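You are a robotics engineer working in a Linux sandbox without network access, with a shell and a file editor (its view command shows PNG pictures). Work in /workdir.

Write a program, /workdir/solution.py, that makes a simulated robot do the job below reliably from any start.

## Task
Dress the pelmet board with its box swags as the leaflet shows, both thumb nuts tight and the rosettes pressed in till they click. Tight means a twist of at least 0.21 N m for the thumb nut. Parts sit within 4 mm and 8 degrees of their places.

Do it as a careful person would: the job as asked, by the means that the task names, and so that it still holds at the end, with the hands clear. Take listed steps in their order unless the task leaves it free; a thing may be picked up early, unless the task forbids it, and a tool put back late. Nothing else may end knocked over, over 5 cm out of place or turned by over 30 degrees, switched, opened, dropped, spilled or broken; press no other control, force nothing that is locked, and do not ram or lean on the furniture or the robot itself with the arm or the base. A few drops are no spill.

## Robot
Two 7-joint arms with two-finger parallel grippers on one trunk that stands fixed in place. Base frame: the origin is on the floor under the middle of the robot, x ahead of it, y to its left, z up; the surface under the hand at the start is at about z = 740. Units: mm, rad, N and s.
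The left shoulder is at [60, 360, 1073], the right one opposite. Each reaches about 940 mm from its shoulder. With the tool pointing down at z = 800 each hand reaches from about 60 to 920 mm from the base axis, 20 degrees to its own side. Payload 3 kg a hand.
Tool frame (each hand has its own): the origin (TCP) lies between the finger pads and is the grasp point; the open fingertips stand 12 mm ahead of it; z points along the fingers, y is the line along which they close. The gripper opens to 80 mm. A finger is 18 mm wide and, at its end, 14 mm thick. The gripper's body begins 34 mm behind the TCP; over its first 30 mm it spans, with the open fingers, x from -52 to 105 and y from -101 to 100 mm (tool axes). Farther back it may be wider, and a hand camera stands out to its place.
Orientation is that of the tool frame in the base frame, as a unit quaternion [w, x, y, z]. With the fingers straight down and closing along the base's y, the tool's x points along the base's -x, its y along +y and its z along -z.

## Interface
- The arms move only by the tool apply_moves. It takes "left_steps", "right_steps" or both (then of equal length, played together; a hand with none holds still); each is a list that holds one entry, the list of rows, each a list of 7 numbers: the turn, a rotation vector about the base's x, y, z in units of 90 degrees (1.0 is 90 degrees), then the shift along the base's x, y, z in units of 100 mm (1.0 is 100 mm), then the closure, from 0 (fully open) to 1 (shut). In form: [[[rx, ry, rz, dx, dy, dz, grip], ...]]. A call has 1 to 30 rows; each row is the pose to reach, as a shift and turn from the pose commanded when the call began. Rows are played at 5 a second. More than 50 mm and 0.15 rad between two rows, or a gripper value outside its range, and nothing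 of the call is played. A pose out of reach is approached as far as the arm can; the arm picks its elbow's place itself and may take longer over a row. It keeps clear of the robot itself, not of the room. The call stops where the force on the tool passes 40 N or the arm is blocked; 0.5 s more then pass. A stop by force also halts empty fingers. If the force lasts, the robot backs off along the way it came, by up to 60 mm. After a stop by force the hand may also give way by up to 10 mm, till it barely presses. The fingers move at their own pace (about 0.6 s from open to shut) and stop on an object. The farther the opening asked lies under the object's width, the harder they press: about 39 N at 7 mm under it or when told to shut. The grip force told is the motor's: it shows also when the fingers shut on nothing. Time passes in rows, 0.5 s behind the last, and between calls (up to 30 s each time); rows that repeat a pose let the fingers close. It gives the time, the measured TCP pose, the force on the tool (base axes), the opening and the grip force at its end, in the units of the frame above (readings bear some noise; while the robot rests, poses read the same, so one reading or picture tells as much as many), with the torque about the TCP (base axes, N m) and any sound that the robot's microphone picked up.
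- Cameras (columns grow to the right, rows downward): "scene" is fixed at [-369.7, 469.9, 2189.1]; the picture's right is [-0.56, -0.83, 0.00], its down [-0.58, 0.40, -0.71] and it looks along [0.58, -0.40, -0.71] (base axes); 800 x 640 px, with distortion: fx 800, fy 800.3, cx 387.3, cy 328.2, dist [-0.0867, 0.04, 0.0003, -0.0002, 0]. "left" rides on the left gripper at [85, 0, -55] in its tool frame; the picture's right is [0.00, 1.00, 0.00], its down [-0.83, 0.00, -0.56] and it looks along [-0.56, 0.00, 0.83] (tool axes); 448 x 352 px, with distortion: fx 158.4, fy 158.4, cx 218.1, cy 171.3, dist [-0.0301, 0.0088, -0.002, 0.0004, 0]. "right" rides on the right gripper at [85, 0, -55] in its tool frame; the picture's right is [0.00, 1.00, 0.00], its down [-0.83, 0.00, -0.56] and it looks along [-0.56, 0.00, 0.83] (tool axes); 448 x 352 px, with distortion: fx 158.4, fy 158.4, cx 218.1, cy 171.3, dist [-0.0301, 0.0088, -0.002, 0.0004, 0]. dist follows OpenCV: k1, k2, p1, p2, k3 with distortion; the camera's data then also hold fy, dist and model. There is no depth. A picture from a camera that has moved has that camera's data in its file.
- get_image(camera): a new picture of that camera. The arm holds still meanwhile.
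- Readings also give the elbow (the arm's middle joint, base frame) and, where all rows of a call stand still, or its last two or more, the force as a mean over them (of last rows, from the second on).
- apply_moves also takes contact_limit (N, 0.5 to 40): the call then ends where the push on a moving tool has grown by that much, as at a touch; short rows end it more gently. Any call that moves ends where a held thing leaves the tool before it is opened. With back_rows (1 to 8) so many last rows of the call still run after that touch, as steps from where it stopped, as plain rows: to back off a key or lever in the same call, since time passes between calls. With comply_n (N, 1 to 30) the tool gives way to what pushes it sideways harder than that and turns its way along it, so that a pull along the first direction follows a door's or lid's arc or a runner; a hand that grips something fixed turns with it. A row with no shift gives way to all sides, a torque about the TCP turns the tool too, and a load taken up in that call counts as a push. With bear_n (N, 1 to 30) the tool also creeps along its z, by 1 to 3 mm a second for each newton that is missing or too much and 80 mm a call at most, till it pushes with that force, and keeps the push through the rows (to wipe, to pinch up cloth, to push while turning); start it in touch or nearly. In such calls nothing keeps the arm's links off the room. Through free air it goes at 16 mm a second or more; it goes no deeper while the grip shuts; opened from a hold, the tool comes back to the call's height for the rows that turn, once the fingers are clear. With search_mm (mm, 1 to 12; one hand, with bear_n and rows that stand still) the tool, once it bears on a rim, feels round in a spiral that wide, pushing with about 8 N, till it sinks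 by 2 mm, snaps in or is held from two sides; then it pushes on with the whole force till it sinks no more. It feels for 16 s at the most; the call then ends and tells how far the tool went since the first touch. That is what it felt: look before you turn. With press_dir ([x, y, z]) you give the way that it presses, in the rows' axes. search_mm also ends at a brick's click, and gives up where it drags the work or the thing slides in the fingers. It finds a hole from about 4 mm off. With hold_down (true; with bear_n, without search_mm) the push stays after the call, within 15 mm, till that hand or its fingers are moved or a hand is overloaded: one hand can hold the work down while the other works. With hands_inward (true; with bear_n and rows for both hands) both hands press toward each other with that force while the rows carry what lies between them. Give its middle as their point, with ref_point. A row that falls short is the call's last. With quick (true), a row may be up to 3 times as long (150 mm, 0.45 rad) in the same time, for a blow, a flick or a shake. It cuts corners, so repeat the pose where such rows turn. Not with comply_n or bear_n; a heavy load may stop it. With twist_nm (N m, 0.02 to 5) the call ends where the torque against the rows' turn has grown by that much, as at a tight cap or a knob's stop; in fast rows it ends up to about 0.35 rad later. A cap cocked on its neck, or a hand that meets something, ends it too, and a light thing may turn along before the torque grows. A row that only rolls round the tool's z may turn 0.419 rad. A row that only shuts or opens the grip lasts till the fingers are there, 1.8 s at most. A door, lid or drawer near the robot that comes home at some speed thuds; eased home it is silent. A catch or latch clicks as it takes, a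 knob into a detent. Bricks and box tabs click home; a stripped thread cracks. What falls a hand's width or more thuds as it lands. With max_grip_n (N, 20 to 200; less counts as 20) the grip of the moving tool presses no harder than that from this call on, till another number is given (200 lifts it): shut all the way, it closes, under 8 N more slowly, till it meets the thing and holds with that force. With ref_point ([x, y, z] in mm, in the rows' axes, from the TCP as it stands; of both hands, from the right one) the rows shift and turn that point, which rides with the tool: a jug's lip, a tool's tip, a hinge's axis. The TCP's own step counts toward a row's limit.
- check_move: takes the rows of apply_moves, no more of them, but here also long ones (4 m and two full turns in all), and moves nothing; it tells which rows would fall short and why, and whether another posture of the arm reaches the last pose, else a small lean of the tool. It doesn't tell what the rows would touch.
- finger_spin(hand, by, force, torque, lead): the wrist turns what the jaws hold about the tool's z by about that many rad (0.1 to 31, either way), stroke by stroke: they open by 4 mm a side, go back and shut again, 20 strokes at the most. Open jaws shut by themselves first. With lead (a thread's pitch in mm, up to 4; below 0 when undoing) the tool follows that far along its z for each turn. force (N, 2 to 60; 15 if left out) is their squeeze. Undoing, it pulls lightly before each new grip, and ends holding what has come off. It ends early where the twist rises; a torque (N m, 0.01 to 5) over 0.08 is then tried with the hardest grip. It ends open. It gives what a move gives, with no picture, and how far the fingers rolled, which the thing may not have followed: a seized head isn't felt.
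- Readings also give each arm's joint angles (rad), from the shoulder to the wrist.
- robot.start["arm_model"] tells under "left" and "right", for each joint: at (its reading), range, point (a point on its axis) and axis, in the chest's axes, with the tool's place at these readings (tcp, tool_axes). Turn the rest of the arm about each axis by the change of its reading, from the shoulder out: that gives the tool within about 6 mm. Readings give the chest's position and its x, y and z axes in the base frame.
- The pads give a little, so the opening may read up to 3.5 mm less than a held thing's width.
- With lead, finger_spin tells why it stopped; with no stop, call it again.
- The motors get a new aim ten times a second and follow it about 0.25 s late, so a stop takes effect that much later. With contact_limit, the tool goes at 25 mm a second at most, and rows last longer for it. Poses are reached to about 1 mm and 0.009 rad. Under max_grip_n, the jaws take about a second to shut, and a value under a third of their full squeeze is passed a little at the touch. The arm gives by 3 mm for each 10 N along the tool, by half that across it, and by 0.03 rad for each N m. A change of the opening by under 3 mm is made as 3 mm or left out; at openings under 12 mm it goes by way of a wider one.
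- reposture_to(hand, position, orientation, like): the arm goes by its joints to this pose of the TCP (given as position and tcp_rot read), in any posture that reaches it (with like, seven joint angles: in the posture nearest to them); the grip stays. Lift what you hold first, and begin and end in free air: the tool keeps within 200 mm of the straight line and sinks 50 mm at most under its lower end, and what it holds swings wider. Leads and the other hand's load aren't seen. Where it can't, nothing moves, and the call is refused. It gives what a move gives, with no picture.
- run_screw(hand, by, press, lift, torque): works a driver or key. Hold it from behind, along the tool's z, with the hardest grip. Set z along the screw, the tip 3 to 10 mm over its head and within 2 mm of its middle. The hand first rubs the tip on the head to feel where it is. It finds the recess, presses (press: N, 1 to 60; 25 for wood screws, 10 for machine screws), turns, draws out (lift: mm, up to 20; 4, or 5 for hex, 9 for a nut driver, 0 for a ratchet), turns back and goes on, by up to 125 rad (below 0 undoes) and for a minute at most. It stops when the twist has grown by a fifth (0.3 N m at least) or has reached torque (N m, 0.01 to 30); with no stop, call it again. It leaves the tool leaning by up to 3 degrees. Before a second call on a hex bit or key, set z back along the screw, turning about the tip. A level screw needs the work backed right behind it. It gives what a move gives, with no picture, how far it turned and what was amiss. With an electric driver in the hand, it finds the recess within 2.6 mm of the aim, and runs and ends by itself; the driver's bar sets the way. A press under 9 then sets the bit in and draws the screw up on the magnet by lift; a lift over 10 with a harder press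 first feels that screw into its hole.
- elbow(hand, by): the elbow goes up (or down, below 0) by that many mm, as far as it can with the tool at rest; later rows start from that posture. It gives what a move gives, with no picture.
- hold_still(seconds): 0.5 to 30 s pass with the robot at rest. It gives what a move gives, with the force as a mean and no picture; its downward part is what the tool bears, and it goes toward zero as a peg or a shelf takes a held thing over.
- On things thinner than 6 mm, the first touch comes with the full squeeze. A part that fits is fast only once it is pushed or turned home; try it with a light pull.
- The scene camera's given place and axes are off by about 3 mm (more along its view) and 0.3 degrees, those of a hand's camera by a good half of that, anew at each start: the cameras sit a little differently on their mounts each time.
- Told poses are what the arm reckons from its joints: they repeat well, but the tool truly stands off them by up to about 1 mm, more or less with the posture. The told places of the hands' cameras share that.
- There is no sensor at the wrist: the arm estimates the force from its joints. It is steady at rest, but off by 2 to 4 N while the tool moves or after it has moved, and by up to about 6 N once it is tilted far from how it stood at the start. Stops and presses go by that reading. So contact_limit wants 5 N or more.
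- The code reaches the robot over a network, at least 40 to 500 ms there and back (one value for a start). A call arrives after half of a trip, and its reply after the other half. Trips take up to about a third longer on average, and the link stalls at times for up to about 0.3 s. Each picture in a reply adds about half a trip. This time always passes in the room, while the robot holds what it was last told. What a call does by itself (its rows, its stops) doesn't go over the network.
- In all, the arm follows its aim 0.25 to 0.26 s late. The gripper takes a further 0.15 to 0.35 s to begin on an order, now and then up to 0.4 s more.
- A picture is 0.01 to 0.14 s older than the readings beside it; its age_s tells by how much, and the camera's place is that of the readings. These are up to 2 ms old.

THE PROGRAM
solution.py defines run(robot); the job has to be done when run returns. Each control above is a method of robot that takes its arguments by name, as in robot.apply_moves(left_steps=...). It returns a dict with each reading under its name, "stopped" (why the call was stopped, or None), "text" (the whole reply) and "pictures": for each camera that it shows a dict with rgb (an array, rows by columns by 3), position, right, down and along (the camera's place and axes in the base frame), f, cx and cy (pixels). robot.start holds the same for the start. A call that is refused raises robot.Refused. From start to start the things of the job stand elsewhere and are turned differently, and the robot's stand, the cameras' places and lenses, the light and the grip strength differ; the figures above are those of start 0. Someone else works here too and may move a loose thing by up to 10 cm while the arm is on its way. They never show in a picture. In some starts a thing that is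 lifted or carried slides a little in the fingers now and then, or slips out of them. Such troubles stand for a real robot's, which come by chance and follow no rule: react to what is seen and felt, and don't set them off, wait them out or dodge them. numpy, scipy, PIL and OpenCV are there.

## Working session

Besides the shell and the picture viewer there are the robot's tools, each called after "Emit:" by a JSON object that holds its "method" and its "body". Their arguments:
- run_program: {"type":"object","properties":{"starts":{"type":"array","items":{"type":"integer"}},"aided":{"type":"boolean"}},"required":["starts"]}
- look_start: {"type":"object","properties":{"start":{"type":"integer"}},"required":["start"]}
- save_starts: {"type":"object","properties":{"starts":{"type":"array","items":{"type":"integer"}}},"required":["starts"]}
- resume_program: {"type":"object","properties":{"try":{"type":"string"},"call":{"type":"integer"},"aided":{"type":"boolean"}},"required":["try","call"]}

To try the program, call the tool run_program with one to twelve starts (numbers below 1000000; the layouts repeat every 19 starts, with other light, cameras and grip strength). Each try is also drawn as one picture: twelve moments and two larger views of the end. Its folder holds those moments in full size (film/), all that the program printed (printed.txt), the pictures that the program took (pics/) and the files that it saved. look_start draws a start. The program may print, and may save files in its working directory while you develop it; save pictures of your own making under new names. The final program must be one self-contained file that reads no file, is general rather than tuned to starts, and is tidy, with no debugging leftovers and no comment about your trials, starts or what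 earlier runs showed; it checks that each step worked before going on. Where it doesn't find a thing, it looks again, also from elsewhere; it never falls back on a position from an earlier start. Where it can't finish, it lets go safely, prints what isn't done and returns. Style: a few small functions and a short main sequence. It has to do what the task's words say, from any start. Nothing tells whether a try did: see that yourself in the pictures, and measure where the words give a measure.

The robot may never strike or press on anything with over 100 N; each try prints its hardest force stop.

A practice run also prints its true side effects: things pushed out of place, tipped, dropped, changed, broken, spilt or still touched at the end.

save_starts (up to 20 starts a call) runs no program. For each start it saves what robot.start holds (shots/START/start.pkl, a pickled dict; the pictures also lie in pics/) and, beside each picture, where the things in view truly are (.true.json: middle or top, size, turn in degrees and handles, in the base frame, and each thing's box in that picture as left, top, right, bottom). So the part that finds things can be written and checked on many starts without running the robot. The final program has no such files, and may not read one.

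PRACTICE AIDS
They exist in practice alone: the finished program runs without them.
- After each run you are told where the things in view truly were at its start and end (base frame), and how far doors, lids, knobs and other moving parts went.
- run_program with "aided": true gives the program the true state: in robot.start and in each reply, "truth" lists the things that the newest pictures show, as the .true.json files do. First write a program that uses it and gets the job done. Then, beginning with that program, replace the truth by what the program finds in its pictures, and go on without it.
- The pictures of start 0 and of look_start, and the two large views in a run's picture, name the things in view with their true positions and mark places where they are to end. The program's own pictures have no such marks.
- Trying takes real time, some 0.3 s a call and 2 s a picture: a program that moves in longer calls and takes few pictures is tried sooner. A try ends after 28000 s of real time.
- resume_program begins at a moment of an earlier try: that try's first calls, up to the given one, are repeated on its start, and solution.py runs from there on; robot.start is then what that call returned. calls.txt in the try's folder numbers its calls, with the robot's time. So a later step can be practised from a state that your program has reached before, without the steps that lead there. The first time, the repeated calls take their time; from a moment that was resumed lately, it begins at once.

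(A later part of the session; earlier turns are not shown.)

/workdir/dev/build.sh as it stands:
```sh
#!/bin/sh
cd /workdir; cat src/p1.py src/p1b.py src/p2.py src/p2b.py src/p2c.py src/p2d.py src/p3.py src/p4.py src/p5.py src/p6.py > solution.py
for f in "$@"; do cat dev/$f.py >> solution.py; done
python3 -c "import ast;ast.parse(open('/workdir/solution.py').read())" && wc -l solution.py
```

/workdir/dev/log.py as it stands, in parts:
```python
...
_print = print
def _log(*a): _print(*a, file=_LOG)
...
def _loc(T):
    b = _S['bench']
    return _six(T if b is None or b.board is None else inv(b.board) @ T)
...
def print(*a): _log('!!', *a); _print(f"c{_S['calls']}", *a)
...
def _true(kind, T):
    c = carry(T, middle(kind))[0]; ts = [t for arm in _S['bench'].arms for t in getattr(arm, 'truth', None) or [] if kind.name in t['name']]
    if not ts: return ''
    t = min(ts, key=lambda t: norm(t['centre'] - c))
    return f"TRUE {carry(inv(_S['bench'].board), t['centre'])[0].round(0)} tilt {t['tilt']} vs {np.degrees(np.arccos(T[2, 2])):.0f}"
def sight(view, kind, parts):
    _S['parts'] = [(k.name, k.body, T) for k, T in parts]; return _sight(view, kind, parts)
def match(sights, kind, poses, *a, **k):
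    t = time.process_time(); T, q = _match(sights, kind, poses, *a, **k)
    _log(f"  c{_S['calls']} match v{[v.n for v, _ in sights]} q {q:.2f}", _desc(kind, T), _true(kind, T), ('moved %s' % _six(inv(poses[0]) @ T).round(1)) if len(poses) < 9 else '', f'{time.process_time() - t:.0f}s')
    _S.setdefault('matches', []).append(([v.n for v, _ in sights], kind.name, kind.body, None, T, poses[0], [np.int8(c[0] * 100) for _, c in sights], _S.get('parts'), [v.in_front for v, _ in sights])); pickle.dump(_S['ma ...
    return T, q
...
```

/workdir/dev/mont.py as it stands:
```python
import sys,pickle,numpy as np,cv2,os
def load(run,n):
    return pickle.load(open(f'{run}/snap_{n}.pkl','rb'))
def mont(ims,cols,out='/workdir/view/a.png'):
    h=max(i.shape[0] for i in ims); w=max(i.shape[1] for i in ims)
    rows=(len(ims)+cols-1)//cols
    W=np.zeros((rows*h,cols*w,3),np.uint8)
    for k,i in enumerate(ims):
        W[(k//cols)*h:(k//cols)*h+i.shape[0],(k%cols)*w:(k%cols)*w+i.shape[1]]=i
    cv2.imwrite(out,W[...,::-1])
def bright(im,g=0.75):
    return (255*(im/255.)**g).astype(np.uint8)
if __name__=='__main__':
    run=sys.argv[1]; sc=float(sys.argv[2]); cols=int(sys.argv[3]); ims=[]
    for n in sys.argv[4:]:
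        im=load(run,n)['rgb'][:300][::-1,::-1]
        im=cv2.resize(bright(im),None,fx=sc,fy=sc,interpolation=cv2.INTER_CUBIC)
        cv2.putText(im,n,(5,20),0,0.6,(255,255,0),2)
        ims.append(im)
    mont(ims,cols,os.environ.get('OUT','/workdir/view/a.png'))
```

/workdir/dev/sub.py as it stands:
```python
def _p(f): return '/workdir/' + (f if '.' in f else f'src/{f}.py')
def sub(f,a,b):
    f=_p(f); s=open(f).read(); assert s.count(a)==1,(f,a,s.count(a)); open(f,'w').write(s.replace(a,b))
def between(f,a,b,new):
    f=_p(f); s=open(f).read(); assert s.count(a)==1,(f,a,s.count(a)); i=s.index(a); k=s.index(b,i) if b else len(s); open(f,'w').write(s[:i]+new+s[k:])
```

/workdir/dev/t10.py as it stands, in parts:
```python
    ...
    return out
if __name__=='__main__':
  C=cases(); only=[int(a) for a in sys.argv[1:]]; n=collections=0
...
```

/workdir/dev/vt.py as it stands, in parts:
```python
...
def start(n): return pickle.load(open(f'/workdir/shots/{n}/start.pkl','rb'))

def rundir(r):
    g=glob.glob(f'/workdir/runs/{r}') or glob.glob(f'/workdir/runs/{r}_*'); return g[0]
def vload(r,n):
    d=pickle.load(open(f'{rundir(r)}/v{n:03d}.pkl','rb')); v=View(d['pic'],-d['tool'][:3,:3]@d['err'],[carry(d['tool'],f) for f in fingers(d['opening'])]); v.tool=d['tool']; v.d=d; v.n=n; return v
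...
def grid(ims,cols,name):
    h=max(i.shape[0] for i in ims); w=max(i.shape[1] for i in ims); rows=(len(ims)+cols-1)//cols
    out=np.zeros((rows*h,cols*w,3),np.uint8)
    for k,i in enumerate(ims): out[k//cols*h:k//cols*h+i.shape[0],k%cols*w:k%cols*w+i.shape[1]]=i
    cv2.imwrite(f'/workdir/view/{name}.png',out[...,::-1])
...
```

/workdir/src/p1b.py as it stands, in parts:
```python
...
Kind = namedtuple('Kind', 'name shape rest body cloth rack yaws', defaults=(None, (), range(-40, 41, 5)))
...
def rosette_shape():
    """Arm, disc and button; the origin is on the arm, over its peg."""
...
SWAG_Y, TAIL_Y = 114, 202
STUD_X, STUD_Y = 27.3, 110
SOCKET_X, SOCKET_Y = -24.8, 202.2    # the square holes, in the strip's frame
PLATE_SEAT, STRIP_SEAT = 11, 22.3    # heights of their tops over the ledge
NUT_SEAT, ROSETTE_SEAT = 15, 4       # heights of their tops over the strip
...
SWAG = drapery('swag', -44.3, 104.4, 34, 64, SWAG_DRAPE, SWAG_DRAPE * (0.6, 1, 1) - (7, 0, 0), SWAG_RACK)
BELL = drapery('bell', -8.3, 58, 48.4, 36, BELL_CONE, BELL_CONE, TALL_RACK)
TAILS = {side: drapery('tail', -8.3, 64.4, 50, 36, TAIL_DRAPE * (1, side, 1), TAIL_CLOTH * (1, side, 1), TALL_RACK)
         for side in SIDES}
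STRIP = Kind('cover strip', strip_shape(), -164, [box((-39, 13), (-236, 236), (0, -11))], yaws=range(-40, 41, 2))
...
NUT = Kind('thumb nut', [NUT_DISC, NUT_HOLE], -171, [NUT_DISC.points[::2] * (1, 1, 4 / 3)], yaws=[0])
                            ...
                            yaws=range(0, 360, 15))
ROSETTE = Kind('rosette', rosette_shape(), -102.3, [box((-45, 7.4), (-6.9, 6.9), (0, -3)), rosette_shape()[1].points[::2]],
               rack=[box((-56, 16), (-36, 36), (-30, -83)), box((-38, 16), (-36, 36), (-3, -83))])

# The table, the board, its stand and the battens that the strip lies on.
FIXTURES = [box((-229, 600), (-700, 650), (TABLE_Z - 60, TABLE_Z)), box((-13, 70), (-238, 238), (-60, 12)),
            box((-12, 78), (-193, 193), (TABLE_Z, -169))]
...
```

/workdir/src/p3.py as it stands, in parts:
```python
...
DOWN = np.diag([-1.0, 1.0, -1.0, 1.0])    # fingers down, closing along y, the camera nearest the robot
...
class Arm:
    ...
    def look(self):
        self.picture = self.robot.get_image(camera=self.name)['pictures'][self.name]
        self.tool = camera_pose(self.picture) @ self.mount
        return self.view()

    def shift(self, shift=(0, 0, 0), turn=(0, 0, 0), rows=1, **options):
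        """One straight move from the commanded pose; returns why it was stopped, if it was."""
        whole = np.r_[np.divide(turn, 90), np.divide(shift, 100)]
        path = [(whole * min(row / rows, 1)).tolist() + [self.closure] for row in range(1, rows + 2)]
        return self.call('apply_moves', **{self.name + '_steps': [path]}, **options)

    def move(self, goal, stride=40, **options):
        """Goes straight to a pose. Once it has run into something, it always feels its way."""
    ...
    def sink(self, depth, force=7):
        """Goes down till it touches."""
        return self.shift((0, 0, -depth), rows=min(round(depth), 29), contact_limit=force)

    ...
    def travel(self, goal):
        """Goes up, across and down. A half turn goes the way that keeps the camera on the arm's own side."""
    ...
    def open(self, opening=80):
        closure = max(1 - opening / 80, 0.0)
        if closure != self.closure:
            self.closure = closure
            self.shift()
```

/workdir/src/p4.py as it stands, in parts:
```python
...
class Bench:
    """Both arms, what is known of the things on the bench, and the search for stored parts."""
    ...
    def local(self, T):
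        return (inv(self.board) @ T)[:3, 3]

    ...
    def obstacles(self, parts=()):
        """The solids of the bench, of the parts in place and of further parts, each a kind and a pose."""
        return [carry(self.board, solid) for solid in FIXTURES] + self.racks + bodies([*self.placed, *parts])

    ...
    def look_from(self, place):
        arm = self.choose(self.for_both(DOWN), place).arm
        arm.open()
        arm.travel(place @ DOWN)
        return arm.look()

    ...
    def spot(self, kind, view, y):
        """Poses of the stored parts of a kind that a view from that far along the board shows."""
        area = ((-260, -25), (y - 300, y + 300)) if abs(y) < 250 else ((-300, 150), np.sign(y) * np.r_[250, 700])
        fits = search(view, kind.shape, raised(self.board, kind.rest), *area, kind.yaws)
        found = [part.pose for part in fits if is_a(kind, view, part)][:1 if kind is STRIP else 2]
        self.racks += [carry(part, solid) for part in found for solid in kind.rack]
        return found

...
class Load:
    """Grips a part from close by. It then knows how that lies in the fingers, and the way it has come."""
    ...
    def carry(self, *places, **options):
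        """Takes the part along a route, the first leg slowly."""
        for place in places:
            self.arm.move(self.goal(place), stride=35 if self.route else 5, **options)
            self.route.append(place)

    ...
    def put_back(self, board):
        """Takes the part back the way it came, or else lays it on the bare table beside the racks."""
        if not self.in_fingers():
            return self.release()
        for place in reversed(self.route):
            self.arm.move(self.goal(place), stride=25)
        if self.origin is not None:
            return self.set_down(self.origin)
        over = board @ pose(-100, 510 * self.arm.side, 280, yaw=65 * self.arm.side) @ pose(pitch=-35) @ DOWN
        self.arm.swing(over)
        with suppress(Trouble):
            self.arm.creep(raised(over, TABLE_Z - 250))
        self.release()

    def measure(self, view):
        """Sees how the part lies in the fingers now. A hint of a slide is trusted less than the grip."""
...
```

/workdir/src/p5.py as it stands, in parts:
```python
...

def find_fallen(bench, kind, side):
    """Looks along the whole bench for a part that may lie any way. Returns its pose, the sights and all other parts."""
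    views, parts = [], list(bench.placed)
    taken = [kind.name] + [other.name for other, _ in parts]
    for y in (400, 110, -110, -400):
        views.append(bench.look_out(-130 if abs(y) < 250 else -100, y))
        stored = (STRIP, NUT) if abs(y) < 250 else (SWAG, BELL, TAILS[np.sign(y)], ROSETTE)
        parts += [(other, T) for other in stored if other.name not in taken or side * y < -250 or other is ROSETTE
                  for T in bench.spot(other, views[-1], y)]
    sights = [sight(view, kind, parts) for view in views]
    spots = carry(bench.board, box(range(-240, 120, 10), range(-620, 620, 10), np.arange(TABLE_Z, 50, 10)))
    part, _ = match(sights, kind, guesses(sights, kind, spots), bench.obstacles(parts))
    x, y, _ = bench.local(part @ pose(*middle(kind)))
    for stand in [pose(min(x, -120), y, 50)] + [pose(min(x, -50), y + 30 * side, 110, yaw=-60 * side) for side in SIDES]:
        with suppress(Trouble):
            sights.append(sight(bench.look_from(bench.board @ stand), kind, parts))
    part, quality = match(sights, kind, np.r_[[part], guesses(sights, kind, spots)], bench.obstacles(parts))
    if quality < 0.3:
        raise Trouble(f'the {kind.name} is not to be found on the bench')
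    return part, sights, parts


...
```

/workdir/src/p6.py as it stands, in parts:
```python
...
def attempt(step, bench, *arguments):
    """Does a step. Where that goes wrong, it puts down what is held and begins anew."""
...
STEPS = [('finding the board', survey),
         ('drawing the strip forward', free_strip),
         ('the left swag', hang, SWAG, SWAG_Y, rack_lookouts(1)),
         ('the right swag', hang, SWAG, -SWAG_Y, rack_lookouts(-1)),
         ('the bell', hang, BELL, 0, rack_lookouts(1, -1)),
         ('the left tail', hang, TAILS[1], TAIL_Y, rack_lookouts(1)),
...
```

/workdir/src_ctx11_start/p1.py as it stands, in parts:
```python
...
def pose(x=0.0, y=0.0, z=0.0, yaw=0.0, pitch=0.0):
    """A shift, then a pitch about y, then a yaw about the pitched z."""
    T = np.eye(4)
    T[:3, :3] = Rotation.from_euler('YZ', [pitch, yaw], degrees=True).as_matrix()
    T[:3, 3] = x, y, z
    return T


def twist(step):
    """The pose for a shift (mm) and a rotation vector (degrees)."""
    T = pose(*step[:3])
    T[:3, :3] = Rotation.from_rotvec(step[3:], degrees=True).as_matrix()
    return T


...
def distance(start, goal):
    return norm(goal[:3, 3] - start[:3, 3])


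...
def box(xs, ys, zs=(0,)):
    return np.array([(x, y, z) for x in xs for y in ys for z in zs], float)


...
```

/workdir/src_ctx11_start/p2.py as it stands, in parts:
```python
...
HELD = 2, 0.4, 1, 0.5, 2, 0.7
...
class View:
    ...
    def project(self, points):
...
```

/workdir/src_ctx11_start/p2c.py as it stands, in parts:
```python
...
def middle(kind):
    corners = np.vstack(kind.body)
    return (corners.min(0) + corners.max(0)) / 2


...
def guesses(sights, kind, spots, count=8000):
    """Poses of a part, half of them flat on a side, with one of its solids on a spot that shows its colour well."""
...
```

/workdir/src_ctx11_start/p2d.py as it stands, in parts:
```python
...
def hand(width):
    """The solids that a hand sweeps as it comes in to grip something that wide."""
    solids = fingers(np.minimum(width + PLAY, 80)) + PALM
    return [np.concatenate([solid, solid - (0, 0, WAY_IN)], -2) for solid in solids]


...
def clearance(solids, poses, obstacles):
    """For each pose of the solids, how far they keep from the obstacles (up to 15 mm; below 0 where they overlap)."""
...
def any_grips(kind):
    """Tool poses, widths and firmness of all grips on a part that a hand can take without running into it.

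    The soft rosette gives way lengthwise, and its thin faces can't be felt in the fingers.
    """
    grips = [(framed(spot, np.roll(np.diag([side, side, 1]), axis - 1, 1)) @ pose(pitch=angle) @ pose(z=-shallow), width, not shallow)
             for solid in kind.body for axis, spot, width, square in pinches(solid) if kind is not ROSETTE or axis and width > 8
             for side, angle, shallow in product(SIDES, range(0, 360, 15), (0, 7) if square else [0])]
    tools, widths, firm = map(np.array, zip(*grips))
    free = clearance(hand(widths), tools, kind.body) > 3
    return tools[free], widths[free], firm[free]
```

View /workdir/view/a.png

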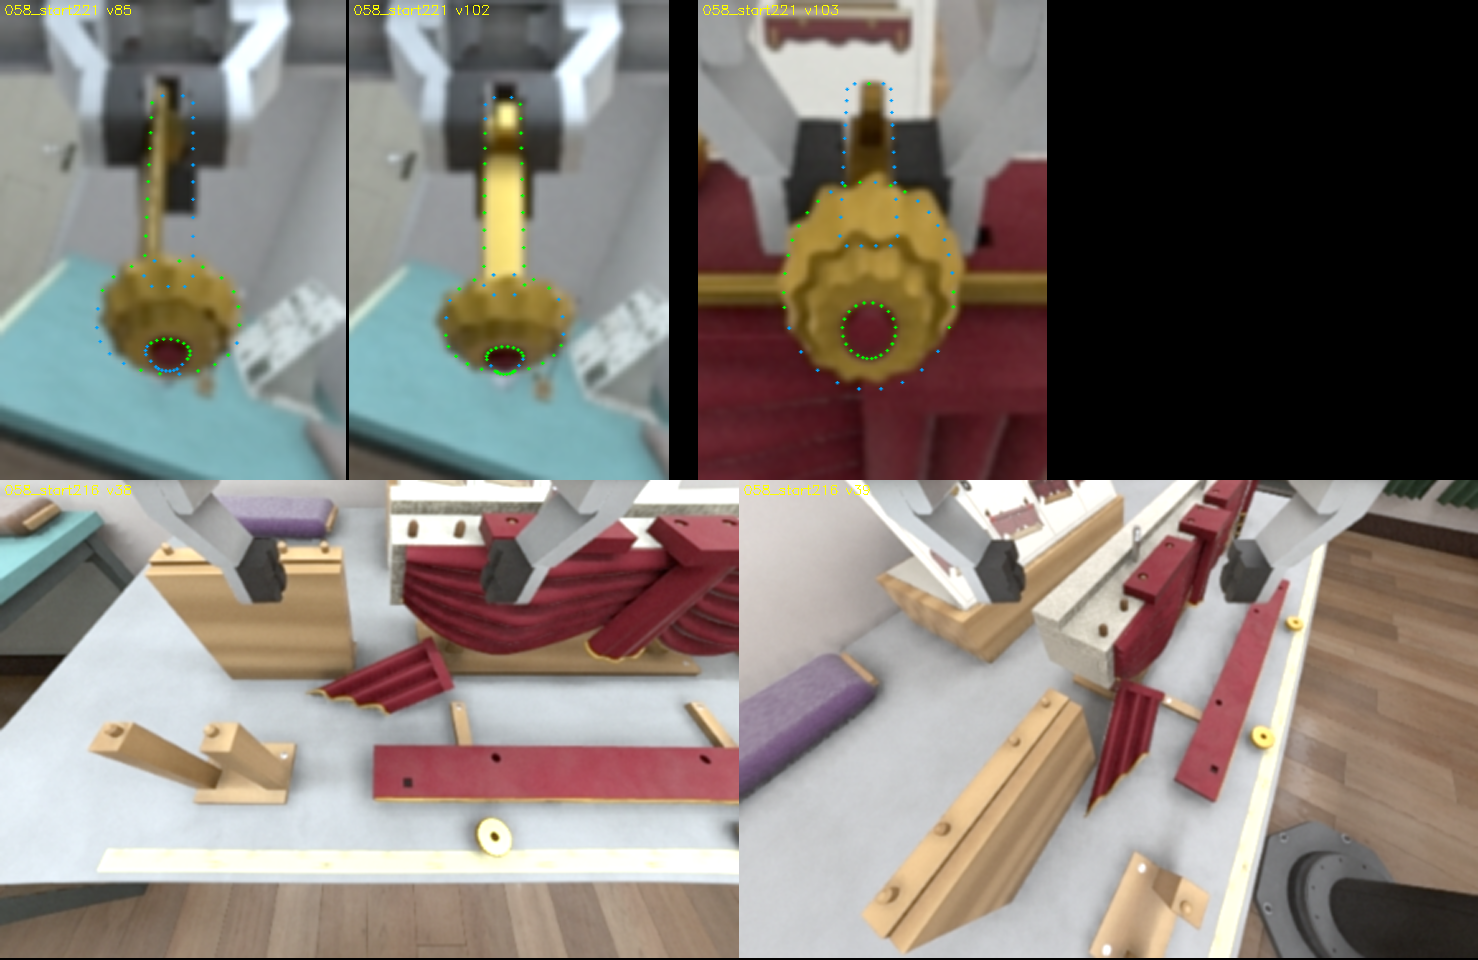

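```bash
cd /workdir && cat > dev/res.py <<'EOF'

# ================= resume harness (experiments only) =================
def _resume(robot, run, hung=3):
    import glob
    d = glob.glob(f'/workdir/runs/{run}')[0]
    old = pickle.load(open(f'/workdir/shots/0/start.pkl', 'rb'))
    s = robot.start
    if 'arm_model' not in s: s['arm_model'] = old['arm_model']; _print('old arm model')
    s['pictures'] = {h: robot.get_image(camera=h)['pictures'][h] for h in ('left', 'right')}
    bench = Bench(robot); vs = [pickle.load(open(f, 'rb')) for f in sorted(glob.glob(d + '/v*.pkl'))[:45]]
    B = bench.board = vs[-1]['board']
    for arm in bench.arms:
        arm.eye_errors = [[v['err'] for v in vs if v['hand'] == arm.name][-1]] * 3; arm.closure = 1 - arm.opening / 80
    bench.placed = [(k, B @ pose(0, y, PLATE_SEAT)) for k, y in ((SWAG, SWAG_Y), (SWAG, -SWAG_Y), (BELL, 0), (TAILS[1], TAIL_Y), (TAILS[-1], -TAIL_Y))][:hung]
    if hung > 5: bench.placed.append((STRIP, B @ pose(STUD_X, 0, STRIP_SEAT)))
    bench.placed += [(NUT, B @ pose(STUD_X, s * STUD_Y, STRIP_SEAT + NUT_SEAT)) for s in (-1, 1)][:max(hung - 6, 0)]
    if hung > 8: bench.placed.append((ROSETTE, B @ pose(STUD_X + SOCKET_X, SOCKET_Y, STRIP_SEAT + ROSETTE_SEAT)))
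    for k, x, y in ((SWAG, -141.6, 385), (SWAG, -141.6, -385), (TAILS[1], 10.4, 310), (TAILS[1], 10.4, -310), (BELL, 7.9, 411), (ROSETTE, 49.5, -404), (ROSETTE, 49.5, -476)):
        bench.racks += [carry(B @ pose(x, y, k.rest), solid) for solid in k.rack]
    return bench
def _where(bench, arm, name):
    arm.look()
    _print([(carry(inv(bench.board), t['centre'])[0].round(0).tolist(), t['yaw'], t['tilt']) for t in arm.truth if name in t['name']], 'tool', _loc(arm.tool)[:3].round(0), arm.reply[arm.name + '_force'])
EOF
cat > dev/x28.py <<'EOF'

def run(robot):
    bench = _resume(robot, '058_start216'); B = bench.board; arm = bench.arms[1]
    arm.open(); H = pose(pitch=-25) @ DOWN
    arm.travel(B @ pose(-90, 255, -40) @ H); arm.open(0)
    arm.move(B @ pose(-58, 248, -110) @ H, stride=15, contact_limit=10); _where(bench, arm, 'tail')
    for force in (3, 8):
        _print(arm.sink(45, force=5), _loc(arm.tool)[:3])
        for k in range(2):
            _print(arm.shift((-15, 0, 0), rows=8, bear_n=force, press_dir=[0, 0, -1])); _where(bench, arm, 'tail')
        arm.shift((0, 0, 30), rows=4); _where(bench, arm, 'tail'); arm.shift((15, 0, 0), rows=2)
EOF
dev/build.sh log res x28
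```

```text
1561 solution.py
```

Emit:
{"method": "resume_program", "body": {"try": "058_start216", "call": 140, "aided": true}}

```text
start 216: the program ran to its end; ended at 327 s after 24 calls; force stops 0; side effects: none; picture: runs/059_start216/film.png
truly, at the start (base frame, mm): sample swag middle [587.0, 235.0, 815.0], turned -90.0 degrees; sample swag middle [587.0, -535.0, 815.0], turned -90.0 degrees; pleated tail middle [733.0, 160.0, 832.0], turned -90.0 degrees; pleated tail middle [733.0, -460.0, 832.0], turned -90.0 degrees; fabric bell middle [732.0, 260.0, 858.0], turned -90.0 degrees; cover strip middle [650.0, -135.0, 756.0], turned -86.0 degrees; thumb nut middle [554.0, -52.0, 747.0], turned -74.0 degrees; gold rosette middle [760.0, -554.0, 814.0], turned -90.0 degrees; thumb nut middle [550.0, -140.0, 747.0], turned -80.0 degrees; gold rosette middle [760.0, -626.0, 814.0], turned -90.0 degrees
truly, at the end (base frame, mm): sample swag middle [727.0, -36.0, 870.0], turned -90.0 degrees; sample swag middle [727.0, -265.0, 870.0], turned -90.0 degrees; pleated tail middle [706.0, 95.0, 748.0], turned -156.0 degrees; pleated tail middle [733.0, -460.0, 832.0], turned -90.0 degrees; fabric bell middle [723.0, -151.0, 877.0], turned -90.0 degrees; cover strip middle [600.0, -135.0, 756.0], turned -89.0 degrees; thumb nut middle [545.0, -9.0, 747.0], turned -66.0 degrees; gold rosette middle [760.0, -554.0, 814.0], turned -90.0 degrees; thumb nut middle [541.0, -260.0, 747.0], turned -80.0 degrees; gold rosette middle [760.0, -626.0, 814.0], turned -90.0 degrees
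[([-37.0, 248.0, -177.0], -155.0, 69), ([-3.0, -308.0, -93.0], -90.0, 0)] tool [ -57.  248. -109.] [-1.1, -1.7, 1.9]
stopped in row 24 (left hand): the force on the tool changed by as much as was asked; the commanded pose now lies on the row's line, as far along as the tool got [ -57.66  247.29 -140.82]
None
[([-37.0, 248.0, -177.0], -156.0, 69), ([-3.0, -308.0, -93.0], -90.0, 0)] tool [ -73.  248. -146.] [1.0, -2.8, 0.7]
None
[([-37.0, 248.0, -177.0], -156.0, 69), ([-3.0, -308.0, -93.0], -90.0, 0)] tool [ -86.  243. -150.] [11.2, -9.5, 1.7]
[([-37.0, 248.0, -177.0], -156.0, 69), ([-3.0, -308.0, -93.0], -90.0, 0)] tool [ -88.  241. -124.] [1.4, -11.6, -7.6]
stopped in row 24 (left hand): the force on the tool changed by as much as was asked; the commanded pose now lies on the row's line, as far along as the tool got [ -72.66  247.62 -154.12]
None
[([-33.0, 247.0, -177.0], -156.0, 69), ([-3.0, -308.0, -93.0], -90.0, 0)] tool [ -86.  244. -163.] [9.5, -8.7, 4.9]
None
[([-33.0, 247.0, -177.0], -156.0, 69), ([-3.0, -308.0, -93.0], -90.0, 0)] tool [-101.  240. -169.] [8.4, -13.6, 5.6]
[([-33.0, 247.0, -177.0], -156.0, 69), ([-3.0, -308.0, -93.0], -90.0, 0)] tool [-104.  239. -146.] [0.0, -15.9, -9.2]
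```

```bash
cd /workdir; cd dev && cat > t19.py <<'EOF'
from vt import *
import sys
def wire(v,body,T,pad=14,size=300,lab=''):
    im=(np.clip(v.rgb/1.7,0,1)**0.8*255).astype(np.uint8); P=[v.project(carry(T,s)) for s in body]; A=np.vstack(P)
    c=(A.min(0)+A.max(0))/2; h=int(np.ptp(A,axis=0).max()/2+pad); x0,y0=(c-h).astype(int); sc=size/(2*h)
    im=cv2.warpAffine(im,np.float32([[sc,0,(0.5-x0)*sc-.5],[0,sc,(0.5-y0)*sc-.5]]),(size,size),flags=cv2.INTER_CUBIC)
    for p in P: cv2.polylines(im,[cv2.convexHull(np.int32(((p-(x0,y0)+.5)*sc-.5)*16))],True,(0,255,255),1,cv2.LINE_AA,4)
    im=im[::-1,::-1].copy(); cv2.putText(im,lab,(4,14),0,0.45,(255,0,0),1); return im
if __name__=='__main__':
    r='058_start221'; M=pickle.load(open(f'{rundir(r)}/matches.pkl','rb')); ims=[]
    for m in M:
        if m[0][-1] in (81,98):
            for n in m[0][-3:]+[m[0][-1]+1]: ims.append(wire(vload(r,n),m[2],m[4],lab=f'v{n}'))
    grid(ims,4,'a')
EOF
python3 t19.py
```

```text
(no output)
```

View /workdir/view/a.png

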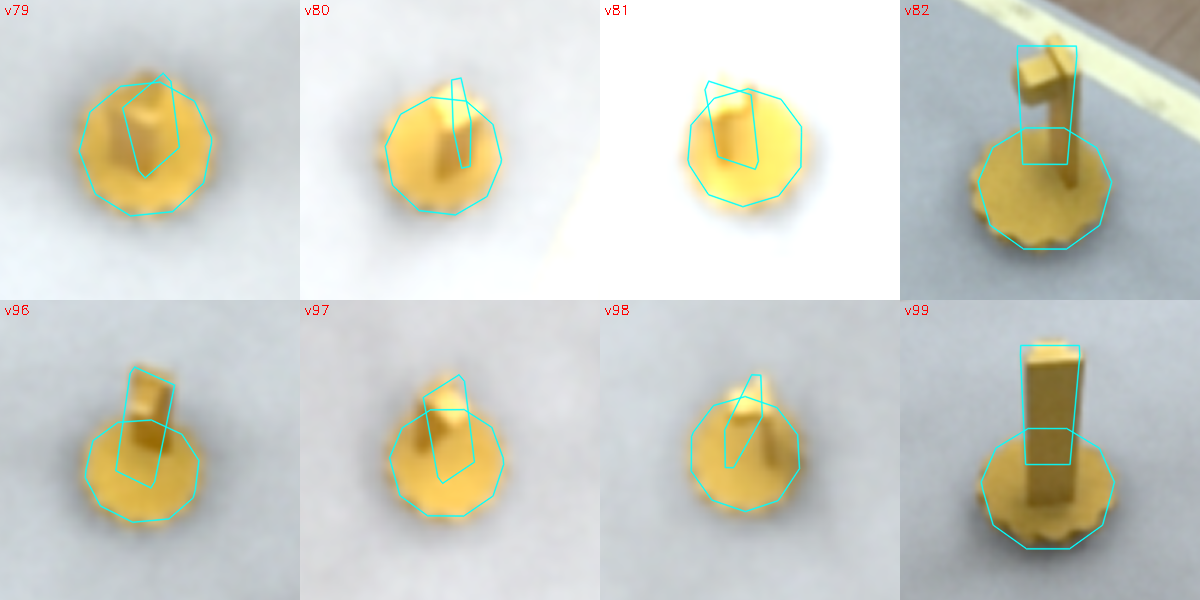

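```bash
cd /workdir && python3 - <<'EOF'
import sys; sys.path.insert(0,'dev')
from sub import sub, between
between('p1b', "ROSETTE = Kind(", "# The table, the board", '''ROSETTE = Kind('rosette', rosette_shape(), -102.3,
               [box((-45, 7.4), (-6.9, 6.9), (0, -3)), rosette_shape()[1].points[::2], box((-3.7, 3.7), (-3.7, 3.7), (-3, -12.5))],
               rack=[box((-56, 16), (-36, 36), (-30, -83)), box((-38, 16), (-36, 36), (-3, -83))])

''')
sub('p2d', "axis and width > 8", "axis and width > 13")
sub('p2c', '''def match(sights''', '''def turns(kind, part):
    """The pose turned step by step about the axes of each of the part's solids."""
    return np.array([part @ pose(*solid.mean(0)) @ twist((0, 0, 0, *angle * axis)) @ pose(*-solid.mean(0))
                     for solid in kind.body for axis in np.eye(3) for angle in range(0, 360, 30)])


def match(sights''')
between('p5', "    x, y, _ = bench.local(part @ pose(*middle(kind)))", "    if quality < 0.3", '''    for stand in close_stands(bench, bench.local(part @ pose(*middle(kind))), bench.obstacles([*parts, (kind, part)])):
        with suppress(Trouble):
            sights.append(sight(bench.look_from(stand), kind, parts))
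    part, quality = match(sights, kind, np.r_[turns(kind, part), guesses(sights, kind, spots)], bench.obstacles(parts))
''')
sub('p5', '''def find_fallen(''', '''def close_stands(bench, spot, obstacles):
    """Places for a look at a spot from the front and from either side, as low as the hand can safely go."""
    for aside in (0, -120, 120):
        way_down = bench.board @ [pose(min(spot[0], -120), spot[1] + aside, z) for z in range(110, int(spot[2]) + 70, -20)]
        free = np.cumprod(clearance(hand(80), way_down @ DOWN, obstacles) > 14) if len(way_down) else []
        yield way_down[max(sum(free) - 2, 0)]


def find_fallen(''')
between('p5', "        way_down = bench.board @ [pose(min", "def find_fallen(", '''        way_down = bench.board @ [pose(min(spot[0], -120), spot[1] + aside, z) for z in range(130, -130, -20)]
        free = (clearance(hand(80), way_down @ DOWN, obstacles) > 14) & (way_down[:, 2, 3] > bench.board[2, 3] + spot[2] + 50)
        yield way_down[max(np.cumprod(free).sum() - 2, 0)]


''')
sub('p4', '''        over = board @ pose(-100, 510 * self.arm.side, 280, yaw=65 * self.arm.side) @ pose(pitch=-35) @ DOWN
''', '''        beside_racks = pose(-100, 510 * self.arm.side, 280, yaw=65 * self.arm.side) @ pose(pitch=-35)
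        over = board @ (pose(-130, 0, 280) if self.kind.shape[0].colour != 'red' else beside_racks) @ DOWN
''')
sub('p4', "or else lays it on the bare table beside the racks.", "or else lays it where the table is bare.")
EOF
cat > dev/x29.py <<'EOF'

# ================= repeated drops of one part (experiments only) =================
def _again(bench, number, drops, seed, span=(0.05, 1)):
    _, step, *a = STEPS[number]; rng = _D['rng'] = np.random.default_rng(seed); st = {'left': drops, 'route': None}
    put_on = Load.put_on
    def patched(load, *b, **k):
        if st['route'] is None: st['route'] = [T for T in load.route if bench.local(T)[2] > -175][1:]
        else:
            view = load.arm.look(); before = load.held
            try: load.measure(view)
            except Trouble as t: _log('!! MEASURE', t); raise
            _log('   HELD', _true(load.kind, load.arm.tool @ load.held), 'est', carry(inv(bench.board) @ load.arm.tool @ load.held, middle(load.kind))[0].round(0))
        if st['left'] == 0: return put_on(load, *b, **k)
        st['left'] -= 1; route = st['route']; legs = np.array([distance(p, q) for p, q in zip(route, route[1:])])
        at = rng.uniform(*span) * legs.sum(); first = np.searchsorted(legs.cumsum(), at)
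        load.left = 1e9; load.carry(*route[first:][::-1]); load.left = at - legs[:first].sum(); load.carry(*route[first + 1:])
    Load.put_on = patched
    try:
        fails = 0
        while fails < 3:
            try: _D['n'] = 0; step(bench, *a); _print('PLACED after', drops - st['left'], 'drops'); return True
            except Trouble as t:
                fails = 0 if 'left the tool' in str(t) else fails + 1 + ('out of reach' in str(t)) * 0.6
                print(t)
                for arm in bench.arms:
                    if arm.load:
                        with suppress(Trouble): arm.load.put_back(bench.board)
        _print('LOST after', drops - st['left'], 'drops')
    finally: Load.put_on = put_on
EOF
cat > dev/x30.py <<'EOF'

def run(robot):
    bench = _resume(robot, '057_start213', 8)
    if _again(bench, 12, 4, 1): attempt(press_rosette, bench, 1); _again(bench, 14, 3, 2) and attempt(press_rosette, bench, -1)
EOF
dev/build.sh log drop res x29 x30; grep "== set_rosette" runs/057_start213/log.txt
```

```text
1641 solution.py
== set_rosette [1] call 287
== set_rosette [-1] call 325
```

```bash
cd /workdir && wc -l src/*.py && cat dev/build.sh
```

```text
   79 src/p1.py
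   94 src/p1b.py
  113 src/p2.py
   27 src/p2b.py
  110 src/p2c.py
   66 src/p2d.py
  187 src/p3.py
  260 src/p4.py
  154 src/p5.py
  342 src/p6.py
 1432 total
#!/bin/sh
cd /workdir; cat src/p1.py src/p1b.py src/p2.py src/p2b.py src/p2c.py src/p2d.py src/p3.py src/p4.py src/p5.py src/p6.py > solution.py
for f in "$@"; do cat dev/$f.py >> solution.py; done
python3 -c "import ast;ast.parse(open('/workdir/solution.py').read())" && wc -l solution.py
```

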